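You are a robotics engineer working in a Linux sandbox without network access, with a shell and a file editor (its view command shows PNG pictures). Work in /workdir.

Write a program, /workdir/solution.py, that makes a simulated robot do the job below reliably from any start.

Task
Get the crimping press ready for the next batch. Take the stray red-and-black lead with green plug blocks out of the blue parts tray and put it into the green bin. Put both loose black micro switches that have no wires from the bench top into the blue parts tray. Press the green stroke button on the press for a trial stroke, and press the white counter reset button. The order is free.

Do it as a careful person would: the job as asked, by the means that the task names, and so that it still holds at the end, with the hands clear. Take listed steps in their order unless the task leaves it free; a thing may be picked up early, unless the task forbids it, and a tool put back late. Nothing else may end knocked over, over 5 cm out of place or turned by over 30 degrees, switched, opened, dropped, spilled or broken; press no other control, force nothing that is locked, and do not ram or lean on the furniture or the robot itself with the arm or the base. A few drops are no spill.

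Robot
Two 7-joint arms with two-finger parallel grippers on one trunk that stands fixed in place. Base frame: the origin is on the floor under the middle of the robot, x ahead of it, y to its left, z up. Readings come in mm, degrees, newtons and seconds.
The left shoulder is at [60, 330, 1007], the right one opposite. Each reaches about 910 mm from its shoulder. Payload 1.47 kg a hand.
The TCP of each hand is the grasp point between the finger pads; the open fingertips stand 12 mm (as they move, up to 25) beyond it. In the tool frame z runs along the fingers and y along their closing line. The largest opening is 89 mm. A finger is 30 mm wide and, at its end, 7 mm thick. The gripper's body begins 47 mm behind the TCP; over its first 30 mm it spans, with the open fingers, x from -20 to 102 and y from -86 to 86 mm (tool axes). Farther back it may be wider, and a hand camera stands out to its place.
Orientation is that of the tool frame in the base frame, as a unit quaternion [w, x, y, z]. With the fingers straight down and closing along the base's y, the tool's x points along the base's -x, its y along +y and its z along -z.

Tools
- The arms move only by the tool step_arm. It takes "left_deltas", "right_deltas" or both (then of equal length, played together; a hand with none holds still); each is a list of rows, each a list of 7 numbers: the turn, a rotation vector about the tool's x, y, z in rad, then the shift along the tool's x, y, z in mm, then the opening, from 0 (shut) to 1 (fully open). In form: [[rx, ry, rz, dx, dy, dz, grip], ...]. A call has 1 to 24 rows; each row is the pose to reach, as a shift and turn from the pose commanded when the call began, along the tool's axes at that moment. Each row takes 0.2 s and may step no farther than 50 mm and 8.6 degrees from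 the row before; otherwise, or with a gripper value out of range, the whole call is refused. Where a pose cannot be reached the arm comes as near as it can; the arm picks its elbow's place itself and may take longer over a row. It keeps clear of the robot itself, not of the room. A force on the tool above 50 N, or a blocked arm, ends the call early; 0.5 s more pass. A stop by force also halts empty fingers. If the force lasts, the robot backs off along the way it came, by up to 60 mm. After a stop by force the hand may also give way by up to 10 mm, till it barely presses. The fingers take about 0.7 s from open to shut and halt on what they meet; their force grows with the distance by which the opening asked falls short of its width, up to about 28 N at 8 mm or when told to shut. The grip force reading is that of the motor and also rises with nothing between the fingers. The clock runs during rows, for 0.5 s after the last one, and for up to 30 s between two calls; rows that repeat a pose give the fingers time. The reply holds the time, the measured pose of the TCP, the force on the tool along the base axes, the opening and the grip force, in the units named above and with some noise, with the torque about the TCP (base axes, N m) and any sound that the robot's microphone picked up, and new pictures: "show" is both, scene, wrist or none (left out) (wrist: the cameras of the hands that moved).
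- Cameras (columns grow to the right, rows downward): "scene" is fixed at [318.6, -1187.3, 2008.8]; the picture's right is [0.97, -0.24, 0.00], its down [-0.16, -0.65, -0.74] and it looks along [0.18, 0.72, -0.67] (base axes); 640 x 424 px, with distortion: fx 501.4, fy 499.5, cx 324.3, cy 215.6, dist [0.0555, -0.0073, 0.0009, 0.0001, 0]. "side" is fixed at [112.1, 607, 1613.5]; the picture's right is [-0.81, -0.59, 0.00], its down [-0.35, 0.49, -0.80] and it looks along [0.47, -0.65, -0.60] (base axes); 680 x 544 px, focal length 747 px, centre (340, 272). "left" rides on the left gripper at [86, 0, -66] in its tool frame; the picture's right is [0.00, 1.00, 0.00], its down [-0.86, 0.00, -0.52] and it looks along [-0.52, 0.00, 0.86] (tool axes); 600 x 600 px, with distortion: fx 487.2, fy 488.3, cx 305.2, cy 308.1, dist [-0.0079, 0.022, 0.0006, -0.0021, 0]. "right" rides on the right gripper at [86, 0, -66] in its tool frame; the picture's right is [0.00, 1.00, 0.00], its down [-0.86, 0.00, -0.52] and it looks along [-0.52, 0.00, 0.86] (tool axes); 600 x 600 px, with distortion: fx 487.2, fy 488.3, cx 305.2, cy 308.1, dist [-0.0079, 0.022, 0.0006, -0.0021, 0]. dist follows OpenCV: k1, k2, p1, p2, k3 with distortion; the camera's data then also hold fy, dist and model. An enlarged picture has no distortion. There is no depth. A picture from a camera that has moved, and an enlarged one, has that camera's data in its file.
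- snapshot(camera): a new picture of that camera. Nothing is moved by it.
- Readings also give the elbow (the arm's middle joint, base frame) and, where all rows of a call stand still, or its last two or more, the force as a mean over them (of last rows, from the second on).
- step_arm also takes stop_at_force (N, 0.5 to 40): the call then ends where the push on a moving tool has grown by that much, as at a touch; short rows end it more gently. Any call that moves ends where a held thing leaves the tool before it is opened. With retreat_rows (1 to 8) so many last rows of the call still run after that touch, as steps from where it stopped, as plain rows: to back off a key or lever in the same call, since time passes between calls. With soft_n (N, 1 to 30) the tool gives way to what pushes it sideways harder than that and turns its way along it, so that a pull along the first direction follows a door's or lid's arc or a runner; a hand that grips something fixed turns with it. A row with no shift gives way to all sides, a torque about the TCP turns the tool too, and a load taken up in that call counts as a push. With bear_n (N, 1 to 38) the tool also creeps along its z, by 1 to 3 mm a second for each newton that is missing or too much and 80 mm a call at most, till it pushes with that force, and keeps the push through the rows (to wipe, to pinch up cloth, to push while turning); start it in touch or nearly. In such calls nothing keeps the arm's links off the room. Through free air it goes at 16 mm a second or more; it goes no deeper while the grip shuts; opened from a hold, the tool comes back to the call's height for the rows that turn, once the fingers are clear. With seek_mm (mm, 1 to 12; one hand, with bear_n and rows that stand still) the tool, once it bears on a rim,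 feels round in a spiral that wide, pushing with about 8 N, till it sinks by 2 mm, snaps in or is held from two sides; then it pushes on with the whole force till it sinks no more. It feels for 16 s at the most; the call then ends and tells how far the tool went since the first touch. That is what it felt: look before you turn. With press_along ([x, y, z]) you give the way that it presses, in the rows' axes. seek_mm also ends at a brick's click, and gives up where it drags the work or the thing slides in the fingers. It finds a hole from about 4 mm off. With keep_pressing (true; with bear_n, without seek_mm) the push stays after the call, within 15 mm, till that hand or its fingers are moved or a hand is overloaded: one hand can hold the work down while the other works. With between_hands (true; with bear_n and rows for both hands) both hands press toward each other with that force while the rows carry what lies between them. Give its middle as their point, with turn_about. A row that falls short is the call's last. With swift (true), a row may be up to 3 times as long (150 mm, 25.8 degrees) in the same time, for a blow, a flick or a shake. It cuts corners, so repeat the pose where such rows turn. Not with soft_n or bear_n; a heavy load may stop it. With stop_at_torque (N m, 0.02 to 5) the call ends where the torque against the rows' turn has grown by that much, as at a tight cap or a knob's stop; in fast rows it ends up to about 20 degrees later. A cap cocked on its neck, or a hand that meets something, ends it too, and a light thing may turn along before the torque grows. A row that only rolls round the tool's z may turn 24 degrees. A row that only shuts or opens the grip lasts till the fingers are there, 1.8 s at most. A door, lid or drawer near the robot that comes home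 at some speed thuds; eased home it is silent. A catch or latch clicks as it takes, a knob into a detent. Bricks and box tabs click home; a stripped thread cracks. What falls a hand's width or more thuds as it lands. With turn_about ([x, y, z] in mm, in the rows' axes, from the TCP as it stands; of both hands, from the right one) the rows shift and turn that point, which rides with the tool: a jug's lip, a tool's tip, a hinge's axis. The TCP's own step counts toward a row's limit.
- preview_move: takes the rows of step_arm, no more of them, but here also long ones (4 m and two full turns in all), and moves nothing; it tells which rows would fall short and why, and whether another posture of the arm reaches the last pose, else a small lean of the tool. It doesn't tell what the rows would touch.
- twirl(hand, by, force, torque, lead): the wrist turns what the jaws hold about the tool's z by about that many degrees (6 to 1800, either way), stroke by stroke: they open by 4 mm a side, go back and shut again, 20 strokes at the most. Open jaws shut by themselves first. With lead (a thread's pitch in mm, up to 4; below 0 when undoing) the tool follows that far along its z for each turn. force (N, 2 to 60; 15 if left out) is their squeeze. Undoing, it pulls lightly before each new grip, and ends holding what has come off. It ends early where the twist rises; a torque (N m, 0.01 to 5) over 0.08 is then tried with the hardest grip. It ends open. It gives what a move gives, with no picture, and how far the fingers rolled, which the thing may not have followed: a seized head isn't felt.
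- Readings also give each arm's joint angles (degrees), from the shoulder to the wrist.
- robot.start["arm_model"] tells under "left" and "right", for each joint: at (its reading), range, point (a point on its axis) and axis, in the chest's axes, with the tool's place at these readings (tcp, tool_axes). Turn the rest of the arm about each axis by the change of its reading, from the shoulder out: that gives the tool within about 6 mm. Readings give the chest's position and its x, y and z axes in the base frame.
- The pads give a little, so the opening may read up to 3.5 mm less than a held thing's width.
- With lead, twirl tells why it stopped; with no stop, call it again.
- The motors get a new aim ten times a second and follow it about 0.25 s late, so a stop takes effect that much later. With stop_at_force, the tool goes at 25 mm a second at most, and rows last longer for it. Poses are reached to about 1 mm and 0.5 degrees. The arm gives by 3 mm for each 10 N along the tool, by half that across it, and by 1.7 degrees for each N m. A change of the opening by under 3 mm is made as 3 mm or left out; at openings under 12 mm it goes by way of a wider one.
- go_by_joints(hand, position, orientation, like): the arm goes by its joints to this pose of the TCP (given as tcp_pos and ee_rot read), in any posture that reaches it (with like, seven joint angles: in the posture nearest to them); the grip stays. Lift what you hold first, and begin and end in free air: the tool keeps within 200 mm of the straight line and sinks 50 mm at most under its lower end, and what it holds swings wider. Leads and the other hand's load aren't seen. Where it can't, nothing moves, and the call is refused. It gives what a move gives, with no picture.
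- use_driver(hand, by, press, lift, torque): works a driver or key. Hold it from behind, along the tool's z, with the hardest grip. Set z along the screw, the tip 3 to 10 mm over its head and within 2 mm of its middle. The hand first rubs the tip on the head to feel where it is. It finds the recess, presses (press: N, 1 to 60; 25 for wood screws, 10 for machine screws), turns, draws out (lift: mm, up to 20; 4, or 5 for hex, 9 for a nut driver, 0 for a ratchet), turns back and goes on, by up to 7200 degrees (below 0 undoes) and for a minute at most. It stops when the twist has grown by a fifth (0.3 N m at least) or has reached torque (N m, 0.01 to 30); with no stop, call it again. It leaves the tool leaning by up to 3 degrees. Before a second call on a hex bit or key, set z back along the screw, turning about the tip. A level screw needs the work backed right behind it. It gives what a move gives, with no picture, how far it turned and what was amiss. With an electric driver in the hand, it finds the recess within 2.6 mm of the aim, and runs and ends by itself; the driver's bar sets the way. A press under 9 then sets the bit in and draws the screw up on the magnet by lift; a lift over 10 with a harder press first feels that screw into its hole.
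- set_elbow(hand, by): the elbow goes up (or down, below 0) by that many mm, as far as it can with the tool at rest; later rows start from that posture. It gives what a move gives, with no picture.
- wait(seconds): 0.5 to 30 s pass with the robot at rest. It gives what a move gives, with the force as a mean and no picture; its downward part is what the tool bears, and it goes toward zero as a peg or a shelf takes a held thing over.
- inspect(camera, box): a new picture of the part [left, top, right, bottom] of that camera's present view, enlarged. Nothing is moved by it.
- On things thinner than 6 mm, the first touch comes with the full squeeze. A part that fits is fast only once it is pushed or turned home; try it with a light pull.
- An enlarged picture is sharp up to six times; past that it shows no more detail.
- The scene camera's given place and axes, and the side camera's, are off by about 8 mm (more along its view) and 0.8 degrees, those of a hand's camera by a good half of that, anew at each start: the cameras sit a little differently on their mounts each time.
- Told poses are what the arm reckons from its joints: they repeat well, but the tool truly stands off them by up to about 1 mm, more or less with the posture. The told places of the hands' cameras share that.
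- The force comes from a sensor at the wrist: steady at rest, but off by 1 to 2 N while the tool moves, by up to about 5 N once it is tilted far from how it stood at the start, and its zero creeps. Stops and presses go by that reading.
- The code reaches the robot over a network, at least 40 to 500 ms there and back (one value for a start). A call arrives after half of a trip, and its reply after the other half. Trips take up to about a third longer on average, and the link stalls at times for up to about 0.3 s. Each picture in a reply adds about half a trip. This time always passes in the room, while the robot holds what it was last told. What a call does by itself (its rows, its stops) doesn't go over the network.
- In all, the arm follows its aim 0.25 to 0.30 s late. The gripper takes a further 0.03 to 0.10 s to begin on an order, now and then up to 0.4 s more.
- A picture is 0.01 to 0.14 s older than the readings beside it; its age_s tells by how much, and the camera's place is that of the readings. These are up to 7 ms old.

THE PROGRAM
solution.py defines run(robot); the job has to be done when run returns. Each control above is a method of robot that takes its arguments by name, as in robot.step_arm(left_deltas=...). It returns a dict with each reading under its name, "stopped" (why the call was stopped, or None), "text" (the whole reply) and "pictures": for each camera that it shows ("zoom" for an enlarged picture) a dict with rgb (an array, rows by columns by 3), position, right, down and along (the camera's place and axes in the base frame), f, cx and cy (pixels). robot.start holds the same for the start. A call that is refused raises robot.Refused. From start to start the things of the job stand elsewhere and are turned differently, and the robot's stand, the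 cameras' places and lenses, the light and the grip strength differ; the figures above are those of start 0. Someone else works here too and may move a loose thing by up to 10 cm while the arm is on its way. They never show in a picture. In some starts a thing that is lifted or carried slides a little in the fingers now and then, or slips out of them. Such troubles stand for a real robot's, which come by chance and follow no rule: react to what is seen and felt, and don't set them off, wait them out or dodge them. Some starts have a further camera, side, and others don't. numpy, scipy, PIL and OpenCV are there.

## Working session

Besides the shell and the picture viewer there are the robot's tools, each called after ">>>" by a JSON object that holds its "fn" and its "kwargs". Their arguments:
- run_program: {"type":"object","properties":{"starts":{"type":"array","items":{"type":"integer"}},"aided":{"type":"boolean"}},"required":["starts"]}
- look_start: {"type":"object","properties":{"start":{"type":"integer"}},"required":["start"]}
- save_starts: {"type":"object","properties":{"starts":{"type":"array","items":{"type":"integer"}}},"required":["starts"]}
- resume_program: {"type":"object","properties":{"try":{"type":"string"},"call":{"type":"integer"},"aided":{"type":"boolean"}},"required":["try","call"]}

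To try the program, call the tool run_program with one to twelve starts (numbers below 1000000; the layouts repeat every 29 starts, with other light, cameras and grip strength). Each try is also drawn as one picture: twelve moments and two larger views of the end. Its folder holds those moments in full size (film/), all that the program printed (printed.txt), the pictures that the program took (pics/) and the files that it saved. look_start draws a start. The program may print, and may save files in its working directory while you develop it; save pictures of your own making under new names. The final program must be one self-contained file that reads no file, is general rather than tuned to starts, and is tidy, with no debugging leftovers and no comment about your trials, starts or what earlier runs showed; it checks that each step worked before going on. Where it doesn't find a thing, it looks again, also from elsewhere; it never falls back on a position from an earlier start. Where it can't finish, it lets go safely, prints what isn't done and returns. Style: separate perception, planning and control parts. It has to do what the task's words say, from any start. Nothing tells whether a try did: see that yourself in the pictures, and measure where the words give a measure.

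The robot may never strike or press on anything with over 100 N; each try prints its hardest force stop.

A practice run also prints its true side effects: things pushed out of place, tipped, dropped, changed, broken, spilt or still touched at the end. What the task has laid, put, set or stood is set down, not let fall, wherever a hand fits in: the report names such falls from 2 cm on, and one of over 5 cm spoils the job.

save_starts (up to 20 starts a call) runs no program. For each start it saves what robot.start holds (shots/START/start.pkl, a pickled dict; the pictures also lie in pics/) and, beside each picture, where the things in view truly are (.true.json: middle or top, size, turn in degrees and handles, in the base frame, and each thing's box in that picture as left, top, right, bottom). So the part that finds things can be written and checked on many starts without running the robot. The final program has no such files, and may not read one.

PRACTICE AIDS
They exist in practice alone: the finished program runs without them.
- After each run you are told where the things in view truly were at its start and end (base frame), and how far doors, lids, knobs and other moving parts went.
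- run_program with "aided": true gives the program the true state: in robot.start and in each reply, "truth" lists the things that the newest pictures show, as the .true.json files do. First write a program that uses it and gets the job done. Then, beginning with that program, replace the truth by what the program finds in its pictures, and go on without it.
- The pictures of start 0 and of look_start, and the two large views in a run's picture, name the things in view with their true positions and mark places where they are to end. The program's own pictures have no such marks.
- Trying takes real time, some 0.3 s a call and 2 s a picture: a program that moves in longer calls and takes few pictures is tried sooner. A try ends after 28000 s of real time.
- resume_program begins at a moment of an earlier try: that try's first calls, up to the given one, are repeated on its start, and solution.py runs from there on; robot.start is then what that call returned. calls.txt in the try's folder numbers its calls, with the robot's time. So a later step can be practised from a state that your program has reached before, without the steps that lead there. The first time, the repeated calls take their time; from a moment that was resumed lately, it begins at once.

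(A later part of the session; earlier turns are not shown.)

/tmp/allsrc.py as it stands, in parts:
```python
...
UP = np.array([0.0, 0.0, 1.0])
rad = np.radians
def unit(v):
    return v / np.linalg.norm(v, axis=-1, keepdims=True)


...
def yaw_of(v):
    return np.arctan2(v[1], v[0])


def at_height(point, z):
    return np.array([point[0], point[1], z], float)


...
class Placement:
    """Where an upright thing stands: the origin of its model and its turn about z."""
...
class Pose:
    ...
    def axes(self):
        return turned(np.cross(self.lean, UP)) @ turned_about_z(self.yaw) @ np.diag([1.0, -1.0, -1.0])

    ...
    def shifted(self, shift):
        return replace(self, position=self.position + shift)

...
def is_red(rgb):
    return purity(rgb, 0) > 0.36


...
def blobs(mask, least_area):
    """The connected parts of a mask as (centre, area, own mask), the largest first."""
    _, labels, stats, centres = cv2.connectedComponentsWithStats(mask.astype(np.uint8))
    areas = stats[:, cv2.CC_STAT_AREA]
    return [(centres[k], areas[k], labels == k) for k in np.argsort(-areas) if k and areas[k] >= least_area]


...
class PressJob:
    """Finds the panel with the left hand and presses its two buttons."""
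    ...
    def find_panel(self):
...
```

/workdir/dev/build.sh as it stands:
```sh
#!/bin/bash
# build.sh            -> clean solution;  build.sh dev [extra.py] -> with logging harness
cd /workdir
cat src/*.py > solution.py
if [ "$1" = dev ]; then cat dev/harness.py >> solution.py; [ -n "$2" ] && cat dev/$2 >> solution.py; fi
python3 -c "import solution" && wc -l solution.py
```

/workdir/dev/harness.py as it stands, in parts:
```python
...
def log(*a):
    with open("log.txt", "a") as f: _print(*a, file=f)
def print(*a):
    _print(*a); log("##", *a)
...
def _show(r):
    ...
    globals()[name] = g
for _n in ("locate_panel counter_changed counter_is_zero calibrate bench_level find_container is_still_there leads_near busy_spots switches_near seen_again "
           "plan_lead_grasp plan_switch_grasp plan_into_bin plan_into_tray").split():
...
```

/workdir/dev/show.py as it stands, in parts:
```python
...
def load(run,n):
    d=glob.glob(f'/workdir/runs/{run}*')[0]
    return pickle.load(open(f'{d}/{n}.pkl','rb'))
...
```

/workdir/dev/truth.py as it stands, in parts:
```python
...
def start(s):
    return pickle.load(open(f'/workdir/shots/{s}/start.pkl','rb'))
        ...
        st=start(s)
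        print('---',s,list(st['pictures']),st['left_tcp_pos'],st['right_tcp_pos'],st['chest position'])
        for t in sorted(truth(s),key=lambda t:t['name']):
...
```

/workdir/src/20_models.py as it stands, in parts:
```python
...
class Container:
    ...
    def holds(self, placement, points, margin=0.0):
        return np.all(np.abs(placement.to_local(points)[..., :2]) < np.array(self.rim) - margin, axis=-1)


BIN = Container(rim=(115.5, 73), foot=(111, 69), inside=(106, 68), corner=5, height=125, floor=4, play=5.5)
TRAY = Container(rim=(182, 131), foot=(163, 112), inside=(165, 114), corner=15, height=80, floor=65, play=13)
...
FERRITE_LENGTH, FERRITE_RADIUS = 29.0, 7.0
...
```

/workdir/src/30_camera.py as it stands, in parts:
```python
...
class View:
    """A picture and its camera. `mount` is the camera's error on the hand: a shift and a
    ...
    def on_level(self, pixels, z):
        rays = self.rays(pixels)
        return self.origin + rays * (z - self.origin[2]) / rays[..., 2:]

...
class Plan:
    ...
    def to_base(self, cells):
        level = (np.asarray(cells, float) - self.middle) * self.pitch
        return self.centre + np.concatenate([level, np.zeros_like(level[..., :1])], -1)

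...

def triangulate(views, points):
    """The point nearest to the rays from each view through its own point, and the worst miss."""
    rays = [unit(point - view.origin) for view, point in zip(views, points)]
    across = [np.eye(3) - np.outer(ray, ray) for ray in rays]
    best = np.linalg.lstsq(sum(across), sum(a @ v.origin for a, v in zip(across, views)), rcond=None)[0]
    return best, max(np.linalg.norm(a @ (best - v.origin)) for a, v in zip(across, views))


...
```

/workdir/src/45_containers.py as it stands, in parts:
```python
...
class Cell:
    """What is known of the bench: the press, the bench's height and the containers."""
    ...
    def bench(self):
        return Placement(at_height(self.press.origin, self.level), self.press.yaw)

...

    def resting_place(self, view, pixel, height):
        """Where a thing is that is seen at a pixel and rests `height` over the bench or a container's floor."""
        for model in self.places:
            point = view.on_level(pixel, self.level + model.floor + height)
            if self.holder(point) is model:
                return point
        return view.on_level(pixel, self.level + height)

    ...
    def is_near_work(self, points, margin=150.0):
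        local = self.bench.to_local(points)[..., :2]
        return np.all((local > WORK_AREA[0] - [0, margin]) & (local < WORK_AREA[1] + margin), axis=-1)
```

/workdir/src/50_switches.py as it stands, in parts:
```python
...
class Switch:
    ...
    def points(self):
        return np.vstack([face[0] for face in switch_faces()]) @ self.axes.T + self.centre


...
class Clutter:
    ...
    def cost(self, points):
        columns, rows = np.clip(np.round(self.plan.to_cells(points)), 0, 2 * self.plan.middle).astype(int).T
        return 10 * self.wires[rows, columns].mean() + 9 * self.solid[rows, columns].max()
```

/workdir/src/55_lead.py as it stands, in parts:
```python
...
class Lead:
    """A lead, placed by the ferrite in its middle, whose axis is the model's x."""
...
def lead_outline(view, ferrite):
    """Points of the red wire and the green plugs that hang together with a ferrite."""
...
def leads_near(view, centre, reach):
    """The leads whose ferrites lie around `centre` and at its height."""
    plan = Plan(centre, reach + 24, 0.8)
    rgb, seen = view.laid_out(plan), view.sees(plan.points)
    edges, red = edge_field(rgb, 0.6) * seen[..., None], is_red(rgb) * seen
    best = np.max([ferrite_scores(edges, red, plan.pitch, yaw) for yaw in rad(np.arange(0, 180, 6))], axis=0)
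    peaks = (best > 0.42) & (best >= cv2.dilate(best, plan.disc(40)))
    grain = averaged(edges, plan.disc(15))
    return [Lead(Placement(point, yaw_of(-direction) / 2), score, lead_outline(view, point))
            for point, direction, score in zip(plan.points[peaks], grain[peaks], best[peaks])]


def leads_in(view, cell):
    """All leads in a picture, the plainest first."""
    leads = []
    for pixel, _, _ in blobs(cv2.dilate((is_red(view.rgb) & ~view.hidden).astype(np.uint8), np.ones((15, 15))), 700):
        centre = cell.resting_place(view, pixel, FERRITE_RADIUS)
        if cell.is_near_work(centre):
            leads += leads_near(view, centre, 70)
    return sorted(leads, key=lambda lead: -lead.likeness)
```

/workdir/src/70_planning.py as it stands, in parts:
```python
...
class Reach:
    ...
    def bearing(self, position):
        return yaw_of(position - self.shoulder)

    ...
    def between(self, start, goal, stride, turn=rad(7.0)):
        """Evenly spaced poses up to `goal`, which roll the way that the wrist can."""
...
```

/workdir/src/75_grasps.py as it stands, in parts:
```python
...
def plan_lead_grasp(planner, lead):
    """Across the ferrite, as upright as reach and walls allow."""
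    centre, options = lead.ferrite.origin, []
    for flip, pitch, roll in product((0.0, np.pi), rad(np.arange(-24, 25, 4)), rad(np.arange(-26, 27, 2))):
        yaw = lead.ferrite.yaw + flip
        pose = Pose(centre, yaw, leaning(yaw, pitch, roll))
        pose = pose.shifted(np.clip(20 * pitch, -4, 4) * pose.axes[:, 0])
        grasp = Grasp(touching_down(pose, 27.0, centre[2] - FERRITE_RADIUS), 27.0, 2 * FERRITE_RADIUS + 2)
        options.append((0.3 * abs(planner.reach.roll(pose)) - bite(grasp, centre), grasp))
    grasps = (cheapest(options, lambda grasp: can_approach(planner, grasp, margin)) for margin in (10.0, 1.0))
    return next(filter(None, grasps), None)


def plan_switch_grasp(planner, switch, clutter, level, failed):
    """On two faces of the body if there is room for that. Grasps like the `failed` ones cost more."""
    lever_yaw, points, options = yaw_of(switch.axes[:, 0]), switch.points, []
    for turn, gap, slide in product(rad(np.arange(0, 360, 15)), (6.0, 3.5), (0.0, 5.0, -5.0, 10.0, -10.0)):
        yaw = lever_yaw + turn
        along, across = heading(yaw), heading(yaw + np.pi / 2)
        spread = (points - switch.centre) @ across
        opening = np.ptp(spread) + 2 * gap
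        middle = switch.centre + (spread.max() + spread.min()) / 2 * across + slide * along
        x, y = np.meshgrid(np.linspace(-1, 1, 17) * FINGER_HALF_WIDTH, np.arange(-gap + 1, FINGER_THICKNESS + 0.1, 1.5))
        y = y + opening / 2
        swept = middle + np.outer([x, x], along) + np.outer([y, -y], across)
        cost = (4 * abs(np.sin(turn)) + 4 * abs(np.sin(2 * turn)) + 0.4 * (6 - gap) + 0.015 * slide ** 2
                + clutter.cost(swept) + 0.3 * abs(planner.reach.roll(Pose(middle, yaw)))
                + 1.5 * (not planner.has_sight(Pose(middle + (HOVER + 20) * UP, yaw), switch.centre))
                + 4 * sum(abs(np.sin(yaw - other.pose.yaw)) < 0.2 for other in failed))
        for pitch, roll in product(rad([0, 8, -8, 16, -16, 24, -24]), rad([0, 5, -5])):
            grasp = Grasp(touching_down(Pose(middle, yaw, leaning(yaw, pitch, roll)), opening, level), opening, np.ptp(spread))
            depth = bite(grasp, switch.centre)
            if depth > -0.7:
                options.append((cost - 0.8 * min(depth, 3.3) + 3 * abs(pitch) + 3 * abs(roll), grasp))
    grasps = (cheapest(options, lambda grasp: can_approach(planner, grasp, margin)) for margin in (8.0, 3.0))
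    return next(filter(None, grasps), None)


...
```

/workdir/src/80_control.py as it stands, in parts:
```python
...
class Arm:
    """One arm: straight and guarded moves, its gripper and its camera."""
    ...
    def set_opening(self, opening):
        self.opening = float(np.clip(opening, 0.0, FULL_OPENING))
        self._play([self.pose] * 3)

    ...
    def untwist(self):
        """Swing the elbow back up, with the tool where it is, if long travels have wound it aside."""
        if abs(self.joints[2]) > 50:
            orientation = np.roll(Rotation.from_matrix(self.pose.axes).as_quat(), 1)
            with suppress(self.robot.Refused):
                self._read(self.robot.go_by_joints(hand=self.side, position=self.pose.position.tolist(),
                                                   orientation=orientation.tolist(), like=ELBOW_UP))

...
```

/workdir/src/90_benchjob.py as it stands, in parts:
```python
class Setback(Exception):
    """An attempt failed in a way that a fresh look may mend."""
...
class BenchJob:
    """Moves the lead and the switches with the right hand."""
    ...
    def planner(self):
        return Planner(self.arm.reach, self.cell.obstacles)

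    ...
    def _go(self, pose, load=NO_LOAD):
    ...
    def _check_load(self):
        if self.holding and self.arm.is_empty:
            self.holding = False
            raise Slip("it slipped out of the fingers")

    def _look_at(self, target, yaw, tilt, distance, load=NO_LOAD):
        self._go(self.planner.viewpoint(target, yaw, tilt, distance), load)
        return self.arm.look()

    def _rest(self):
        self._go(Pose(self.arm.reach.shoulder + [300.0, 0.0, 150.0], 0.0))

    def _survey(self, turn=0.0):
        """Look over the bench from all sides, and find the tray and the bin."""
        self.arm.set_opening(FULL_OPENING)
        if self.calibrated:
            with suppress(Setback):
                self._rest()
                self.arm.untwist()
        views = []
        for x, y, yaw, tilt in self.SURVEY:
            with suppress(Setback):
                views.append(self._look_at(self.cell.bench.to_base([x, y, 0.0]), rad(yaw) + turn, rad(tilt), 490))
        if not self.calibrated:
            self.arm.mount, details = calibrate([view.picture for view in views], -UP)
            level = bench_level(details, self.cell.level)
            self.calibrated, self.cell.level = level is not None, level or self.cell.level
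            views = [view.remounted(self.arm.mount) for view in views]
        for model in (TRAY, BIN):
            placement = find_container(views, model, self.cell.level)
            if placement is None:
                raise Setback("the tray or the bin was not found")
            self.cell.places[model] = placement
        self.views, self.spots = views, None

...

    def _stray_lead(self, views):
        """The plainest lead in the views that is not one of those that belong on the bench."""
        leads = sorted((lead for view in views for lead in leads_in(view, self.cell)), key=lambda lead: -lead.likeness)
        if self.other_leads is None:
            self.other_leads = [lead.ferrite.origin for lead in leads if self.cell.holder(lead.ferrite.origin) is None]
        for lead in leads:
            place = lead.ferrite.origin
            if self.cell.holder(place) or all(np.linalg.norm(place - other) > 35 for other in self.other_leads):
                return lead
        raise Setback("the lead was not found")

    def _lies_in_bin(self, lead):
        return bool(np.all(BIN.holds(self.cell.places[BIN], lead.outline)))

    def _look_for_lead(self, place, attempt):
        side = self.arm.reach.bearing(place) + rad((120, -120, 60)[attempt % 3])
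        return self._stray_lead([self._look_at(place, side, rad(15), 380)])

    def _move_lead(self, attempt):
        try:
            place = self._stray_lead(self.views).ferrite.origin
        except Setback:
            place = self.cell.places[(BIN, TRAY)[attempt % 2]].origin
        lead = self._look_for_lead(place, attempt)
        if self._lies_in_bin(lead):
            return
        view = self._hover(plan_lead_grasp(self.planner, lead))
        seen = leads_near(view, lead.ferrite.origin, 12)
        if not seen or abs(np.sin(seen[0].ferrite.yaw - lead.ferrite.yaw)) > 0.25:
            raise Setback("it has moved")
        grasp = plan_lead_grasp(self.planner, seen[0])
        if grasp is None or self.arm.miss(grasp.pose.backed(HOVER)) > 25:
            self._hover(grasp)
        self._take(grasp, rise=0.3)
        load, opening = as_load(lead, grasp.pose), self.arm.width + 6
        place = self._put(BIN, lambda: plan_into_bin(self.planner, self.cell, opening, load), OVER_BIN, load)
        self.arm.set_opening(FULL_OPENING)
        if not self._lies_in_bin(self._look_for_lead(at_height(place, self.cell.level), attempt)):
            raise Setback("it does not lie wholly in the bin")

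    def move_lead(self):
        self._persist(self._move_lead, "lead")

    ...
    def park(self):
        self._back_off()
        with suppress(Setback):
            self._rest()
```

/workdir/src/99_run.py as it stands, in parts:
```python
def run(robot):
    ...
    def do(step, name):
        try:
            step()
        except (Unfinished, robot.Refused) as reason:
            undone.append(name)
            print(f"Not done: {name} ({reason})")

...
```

```bash
cd /workdir && cat > dev/t_joints.py <<'E'
import glob,re,sys,numpy as np
for d in sorted(sum([glob.glob(f'/workdir/runs/{r}*') for r in sys.argv[1:]],[])):
    J=[];M=[]
    for l in open(d+'/log.txt'):
        if l.startswith('  r t'):
            J.append([int(x) for x in re.findall(r'\[([^\]]*)\]',l)[1].split()]); 
            if 'STOP' not in l: M.append(float(re.search(r' m([\d.]+)',l).group(1)))
    J=np.array(J); print(d.split('/')[-1],J.min(0),J.max(0),max(M))
E
python3 dev/t_joints.py 008; grep '^  r t' runs/008_start70/log.txt | cut -c1-90 | head -14; python3 - <<'E'
import pickle
s=pickle.load(open('/workdir/shots/0/start.pkl','rb')); print(s['arm_model']['right']['range'])
E
```

```text
008_start11 [   8  -32  -88   45  -13   26 -138] [ 73  60  -7 149  49 111  95] 2.5
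008_start20 [   1  -32  -76   40  -12   32 -138] [ 72  61   1 132  53 111  95] 3.8
008_start27 [ -20  -31  -73   41   -9   27 -137] [ 50  61  15 145  38 118 102] 2.4
008_start61 [  12  -33  -91   40   -8   37 -141] [ 66  64  -1 123  49 110 103] 2.5
008_start67 [  21  -60 -147   48  -47   23 -144] [172  53 -14 152  32 113 108] 3.7
008_start68 [   0  -32  -60   41  -11   28 -138] [ 48  61  18 143  35 118 104] 2.7
008_start70 [  48  -74 -116   45  -77   62 -138] [176  30 -26 130  19 117 111] 7.2
008_start71 [ -22  -31  -76   40  -16   36 -140] [ 75  70   4 122  50 120  91] 2.5
008_start73 [  14  -34  -81   43  -10   34 -141] [ 67  64 -14 128  36 109  92] 2.1
008_start75 [   2  -34  -76   40  -12   43 -140] [ 76  71 -14 114  51 118  98] 2.4
008_start76 [  12  -32  -79   42  -11   26 -138] [ 56  60  -2 149  41 125 109] 1.8
008_start8 [  10  -32  -79   42  -11   30 -138] [ 70  54  20 137  39 118 116] 3.6
  r t65 n3 [ 344.  -188.2 1237.3] y180 l0 m0.2 [  72  -26  -28   92  -13  111 -138] F [0. 
  r t68 n9 [ 385.3  -39.7 1124. ] y130 l9 m0.7 [ 65  -8 -26  99   5  88 -90] F [0.1 0.  0.
  r t71 n7 [ 496.8 -154.5 1118.9] y90 l6 m0.7 [ 54  -3 -34  96   4  85 -70] F [0.2 0.  0.4
  r t75 n15 [ 647.8 -141.6 1064.6] y-5 l6 m0.5 [ 48  30 -44  69  19  82  13] F [-0.1 -0.1 
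  r t79 n16 [ 565.9 -209.3 1125. ] y-100 l9 m0.5 [ 66  26 -69  72  16  98 101] F [ 0.  -0.
  r t83 n10 [ 468.6 -622.8 1118.8] y-100 l7 m2.0 [ 75 -21 -91  88 -28  91  82] F [0.2 0.5 
  r t87 n15 [ 616.1 -493.3 1124.3] y-10 l9 m1.6 [111 -40 -93  73 -44  93  18] F [-0.1 -0.4
  r t92 n21 [ 427.4 -397.9 1120.8] y120 l7 m0.7 [ 94 -65 -51 102 -45 117 -82] F [ 0.4 -0.2
  r t107 n9 [ 609.9  -64.3 1105.6] y143 l14 m1.6 [171 -56 -89  45 -52 109 -97] F [-0.1  0.
  r t111 n3 [ 609.2  -62.7 1105.6] y143 l14 m1.7 [171 -56 -89  45 -52 109 -97] F [ 0.2 -0.
  r t113 n8 [672.  -68.2 908.4] y107 l0 m0.8 [ 169  -66 -103   61  -62   90  -60] F [ 0.1 
  r t115 n3 [673.9 -67.7 865.6] y108 l0 m0.7 [ 169  -69 -105   64  -65   87  -59] F [0.2 0
  r t121 n24 [674.1 -66.7 838.6] y107 l0 m1.2 [ 168  -71 -106   65  -66   84  -58] F [ 0.2
  r t122 n3 [673.9 -66.3 838.6] y107 l0 m4.7 [ 168  -71 -106   65  -66   84  -58] F [-0.3 
[[-175.0, 175.0], [-116.0, 118.0], [-175.0, 175.0], [-3.0, 181.0], [-175.0, 175.0], [-95.0, 178.0], [-175.0, 175.0]]
```

```bash
cd /workdir && python3 - <<'E'
def sub(f,a,b):
    s=open(f).read(); assert s.count(a)==1,(f,a,s.count(a)); open(f,'w').write(s.replace(a,b))
f='src/55_lead.py'
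s=open(f).read(); s=s[:s.index('def leads_in')]
s=s.replace('''    """The leads whose ferrites lie around `centre` and at its height."""''','''    """The leads whose ferrites lie around `centre` and at its height, the plainest first."""''')
s=s.replace('''    return [Lead(Placement(point, yaw_of(-direction) / 2), score, lead_outline(view, point))
            for point, direction, score in zip(plan.points[peaks], grain[peaks], best[peaks])]
''','''    leads = [Lead(Placement(point, yaw_of(-direction) / 2), score, lead_outline(view, point))
             for point, direction, score in zip(plan.points[peaks], grain[peaks], best[peaks])]
    return sorted(leads, key=lambda lead: -lead.likeness)
''')
s+='''def leads_in(view, cell, height=None):
    """All leads in a picture, taken to rest on what is under them or to be at a height over the bench."""
    leads = []
    for pixel, _, _ in blobs(cv2.dilate((is_red(view.rgb) & ~view.hidden).astype(np.uint8), np.ones((15, 15))), 700):
        centre = cell.resting_place(view, pixel, FERRITE_RADIUS) if height is None else view.on_level(pixel, cell.level + height)
        if cell.is_near_work(centre):
            leads += leads_near(view, centre, 70)
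    return leads


def bench_leads(views, cell):
    """The places of the ferrites that lie outside the containers."""
    places = [lead.ferrite.origin for view in views for lead in leads_in(view, cell)]
    return [place for place in places if cell.holder(place) is None]


def stray_ferrite(views, cell, others, heights):
    """The place of the ferrite that is none of the `others`, or None. It is looked for at each
    of the heights, and counts as resting unless the views together place it higher, as on a rim."""
    seen = [(view, lead, height) for view, height in product(views, heights) for lead in leads_in(view, cell, height)
            if all(off_ray(view, lead.ferrite.origin, other) > 20 for other in others)]
    seen.sort(key=lambda sighting: -sighting[1].likeness)
    agreed = []
    for (view_a, a, _), (view_b, b, _) in combinations(seen, 2):
        if unit(a.ferrite.origin - view_a.origin) @ unit(b.ferrite.origin - view_b.origin) < np.cos(rad(15)):
            point, _ = triangulate([view_a, view_b], [a.ferrite.origin, b.ferrite.origin])
            agreed.append((len({view for view, lead, _ in seen if off_ray(view, lead.ferrite.origin, point) < 3}), point))
    support, point = max(agreed, key=lambda option: option[0], default=(0, None))
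    if support >= 2 and point[2] < cell.level + BIN.height + 30:
        resting = cell.floor_under(point) + FERRITE_RADIUS
        return point if point[2] > resting + 12 else at_height(point, resting)
    return next((lead.ferrite.origin for _, lead, height in seen if height is None), None)


'''
open(f,'w').write(s)
sub('src/30_camera.py','''def triangulate(views, points):''','''def off_ray(view, through, point):
    """How far a point lies off the ray from a view through another point."""
    return np.linalg.norm(np.cross(unit(through - view.origin), point - view.origin))


def triangulate(views, points):''')
sub('src/45_containers.py','''    def resting_place(self''','''    def floor_under(self, point):
        holder = self.holder(point)
        return self.level + (holder.floor if holder else 0.0)

    def resting_place(self''')

f='src/75_grasps.py'
sub(f,'''    for flip, pitch, roll in product((0.0, np.pi), rad(np.arange(-24, 25, 4)), rad(np.arange(-26, 27, 2))):''',
'''    for flip, pitch, roll, rise in product((0.0, np.pi), rad(np.arange(-24, 25, 4)), rad(np.arange(-26, 27, 2)), (0, 4)):''')
sub(f,'''centre[2] - FERRITE_RADIUS), 27.0,''','''centre[2] - FERRITE_RADIUS + rise), 27.0,''')
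sub(f,'''    lever_yaw, points, options = yaw_of(switch.axes[:, 0]), switch.points, []
''','''    lever_yaw, points, options = yaw_of(switch.axes[:, 0]), switch.points, []
    crowding = 1.0 if abs(switch.axes[2, 2]) > 0.5 else 0.2      # one that stands on end rises above the clutter
''')
sub(f,'''+ clutter.cost(swept) +''','''+ crowding * clutter.cost(swept) +''')
sub('src/80_control.py','if abs(self.joints[2]) > 50:','if abs(self.joints[2]) > 15:')
sub('src/80_control.py','if long travels have wound it aside','if its travels have wound it aside')

f='src/90_benchjob.py'
sub(f,'''        if self.calibrated:
            with suppress(Setback):
                self._rest()
                self.arm.untwist()
''','''        with suppress(Setback):
            self._rest()
            self.arm.untwist()
''')
s=open(f).read()
a=s.index('    def _stray_lead'); b=s.index('        if self._lies_in_bin(lead):')
s=s[:a]+'''    def _lies_in_bin(self, lead):
        return (lead.ferrite.origin[2] < self.cell.level + BIN.height / 2
                and np.all(BIN.holds(self.cell.places[BIN], lead.outline)))

    def _look_for_lead(self, place, reach, attempt):
        """A close look at a place, from a side that changes with the attempt."""
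        side = self.arm.reach.bearing(place) + rad((120, -120, 60)[attempt % 3])
        leads = leads_near(self._look_at(place, side, rad(15), 380), place, reach)
        for lead in leads:
            if all(np.linalg.norm(lead.ferrite.origin - other) > 25 for other in self.other_leads):
                return lead
        raise Setback("the lead was not found")

    def _find_lead(self, attempt):
        """From the survey, else by a look into the bin or the tray. Once dropped, it may hang on a rim."""
        if self.other_leads is None:
            self.other_leads = bench_leads(self.views, self.cell)
        place = stray_ferrite(self.views, self.cell, self.other_leads, (None, 45, 90, 135) if attempt else (None,))
        if place is not None:
            return self._look_for_lead(place, 25, attempt)
        model = (TRAY, BIN)[attempt % 2]
        return self._look_for_lead(self.cell.places[model].to_base([0, 0, model.floor + FERRITE_RADIUS]), model.inside[0], attempt)

    def _move_lead(self, attempt):
        lead = self._find_lead(attempt)
'''+s[b:]
s=s.replace('''        if not self._lies_in_bin(self._look_for_lead(at_height(place, self.cell.level), attempt)):''','''        place = at_height(place, self.cell.level + BIN.floor + FERRITE_RADIUS)
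        if not self._lies_in_bin(self._look_for_lead(place, 50, attempt)):''')
open(f,'w').write(s)
sub('dev/harness.py','is_still_there leads_near busy_spots','is_still_there stray_ferrite busy_spots')
s=open('dev/harness.py').read()+'''_lfl0 = BenchJob._look_for_lead
def _lfl(self, *a):
    r = _lfl0(self, *a); log("> look_for_lead", _show(r)); return r
BenchJob._look_for_lead = _lfl
_untw0 = Arm.untwist
def _untw(self):
    j = self.joints; _untw0(self); log("> untwist", np.round(j), np.round(self.joints), self.pose.position, self.stopped or "")
Arm.untwist = _untw
'''
open('dev/harness.py','w').write(s)
E
cat > dev/t_stray.py <<'E'
from lib import *
from multiprocessing import Pool
def survey(d,k=0):
    f=sorted(glob.glob(d+'/d*_cal.pkl'))[k]; c=pickle.load(open(f,'rb')); n=int(os.path.basename(f)[1:4])
    cell=Cell(Placement(*c['press']),c['level'],{TRAY:Placement(*c['places']['tray']),BIN:Placement(*c['places']['bin'])})
    views=[]
    for m in range(n-7,n):
        g=glob.glob(d+f'/d{m:03d}_look_right.pkl')
        if g:
            q=pickle.load(open(g[0],'rb')); v=View(q['picture'],c['mount']); v.hidden=np.unpackbits(q['hidden'])[:v.hidden.size].reshape(v.hidden.shape)>0; views.append(v)
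    return views,cell
def job(d):
    views,cell=survey(d); t=time.process_time()
    o=bench_leads(views,cell); a=stray_ferrite(views,cell,o,(None,)); b=stray_ferrite(views,cell,o,(None,45,90,135))
    return d.split('/')[-1],len(o),np.unique(np.round(np.array(o)[:,:2]/25),axis=0).shape[0],a,b,round(cell.level+72,1),round(time.process_time()-t)
if __name__=='__main__':
    for r in Pool(2).imap(job,sorted(glob.glob(f'/workdir/runs/{sys.argv[1]}*'))): print(*r)
E
cd dev && OMP_NUM_THREADS=1 python3 t_stray.py 008
```

```text
008_start11 19 3 [717.09 -68.76 821.42] [717.09 -68.76 821.42] 821.4 39
008_start20 18 4 [722.61 -68.2  824.14] [722.61 -68.2  824.14] 824.1 39
008_start27 19 4 [730.41 -60.77 817.98] [730.41 -60.77 817.98] 818.0 41
008_start61 19 4 [722.21 -18.45 830.13] [722.21 -18.45 830.13] 830.1 41
008_start67 16 4 [671.26 -69.79 826.41] [671.26 -69.79 826.41] 826.4 44
008_start68 15 3 [725.1  -71.94 818.35] [725.1  -71.94 818.35] 818.4 42
008_start70 19 4 [671.86 -68.02 830.23] [671.86 -68.02 830.23] 830.2 39
008_start71 16 4 [ 775.35 -114.87  821.64] [ 775.35 -114.87  821.64] 821.6 41
008_start73 17 4 [788.77 -57.27 816.03] [788.78 -57.45 816.03] 816.0 36
008_start75 14 3 [769.73 -70.12 821.32] [769.73 -70.12 821.32] 821.3 36
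008_start76 23 6 [723.9  -18.07 821.94] [723.9  -18.07 821.94] 821.9 39
008_start8 16 4 [667.56 -19.2  828.46] [667.56 -19.2  828.46] 828.5 37
```

```bash
cd /workdir && cat > dev/x4.py <<'E'
# practice only: let go of the lead on the way, to test the recovery; skips buttons and switches
def run(robot):
    key = int(abs(robot.start["right_tcp_pos"][0] * 10 + robot.start["left_tcp_pos"][1] * 10))
    press = PressJob(robot); press.find_panel(); press.park()
    bench = BenchJob(robot, press.panel.press)
    put0, state = bench._put, {"n": 0}
    def put(model, plan, height, load):
        if state["n"] == 0:
            state["n"] = 1
            arm, goal = bench.arm, plan().shifted(height * UP)
            route = [arm.pose] + bench.planner.route(arm.pose, goal, arm.opening, load)
            path = [p for a, b in zip(route, route[1:]) for p in arm.reach.between(a, b, 4)]
            which, margin = CASES[key % len(CASES)]
            m = TRAY if which == "tray" else BIN
            inside = [bool(m.holds(bench.cell.places[m], p.position, margin)) for p in path]
            k = inside.index(m is BIN)
            print("drop", which, margin, path[k].position)
            bench._go(path[k], load)
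            arm.set_opening(40); arm.set_opening(0); bench._check_load()
        return put0(model, plan, height, load)
    bench._put = put
    try: bench.move_lead()
    except Unfinished as e: print("Not done", e)
    bench.park()
CASES = [("tray", 15), ("tray", -15), ("tray", -70), ("bin", -25), ("bin", 0), ("bin", 25)]
E
python3 - <<'E'
import pickle
for s in range(40):
    st=pickle.load(open(f'/workdir/shots/{s}/start.pkl','rb'))
    print(s,int(abs(st["right_tcp_pos"][0]*10+st["left_tcp_pos"][1]*10))%6,end='; ')
E
dev/build.sh dev x4.py
```

```text
0 0; 1 2; 2 4; 3 3; 4 0; 5 1; 6 5; 7 5; 8 2; 9 4; 10 2; 11 3; 12 4; 13 5; 14 3; 15 0; 16 4; 17 1; 18 1; 19 4; 20 4; 21 1; 22 2; 23 2; 24 2; 25 0; 26 4; 27 4; 28 5; 29 2; 30 4; 31 4; 32 3; 33 4; 34 1; 35 5; 36 5; 37 5; 38 0; 39 4; 1772 solution.py
```

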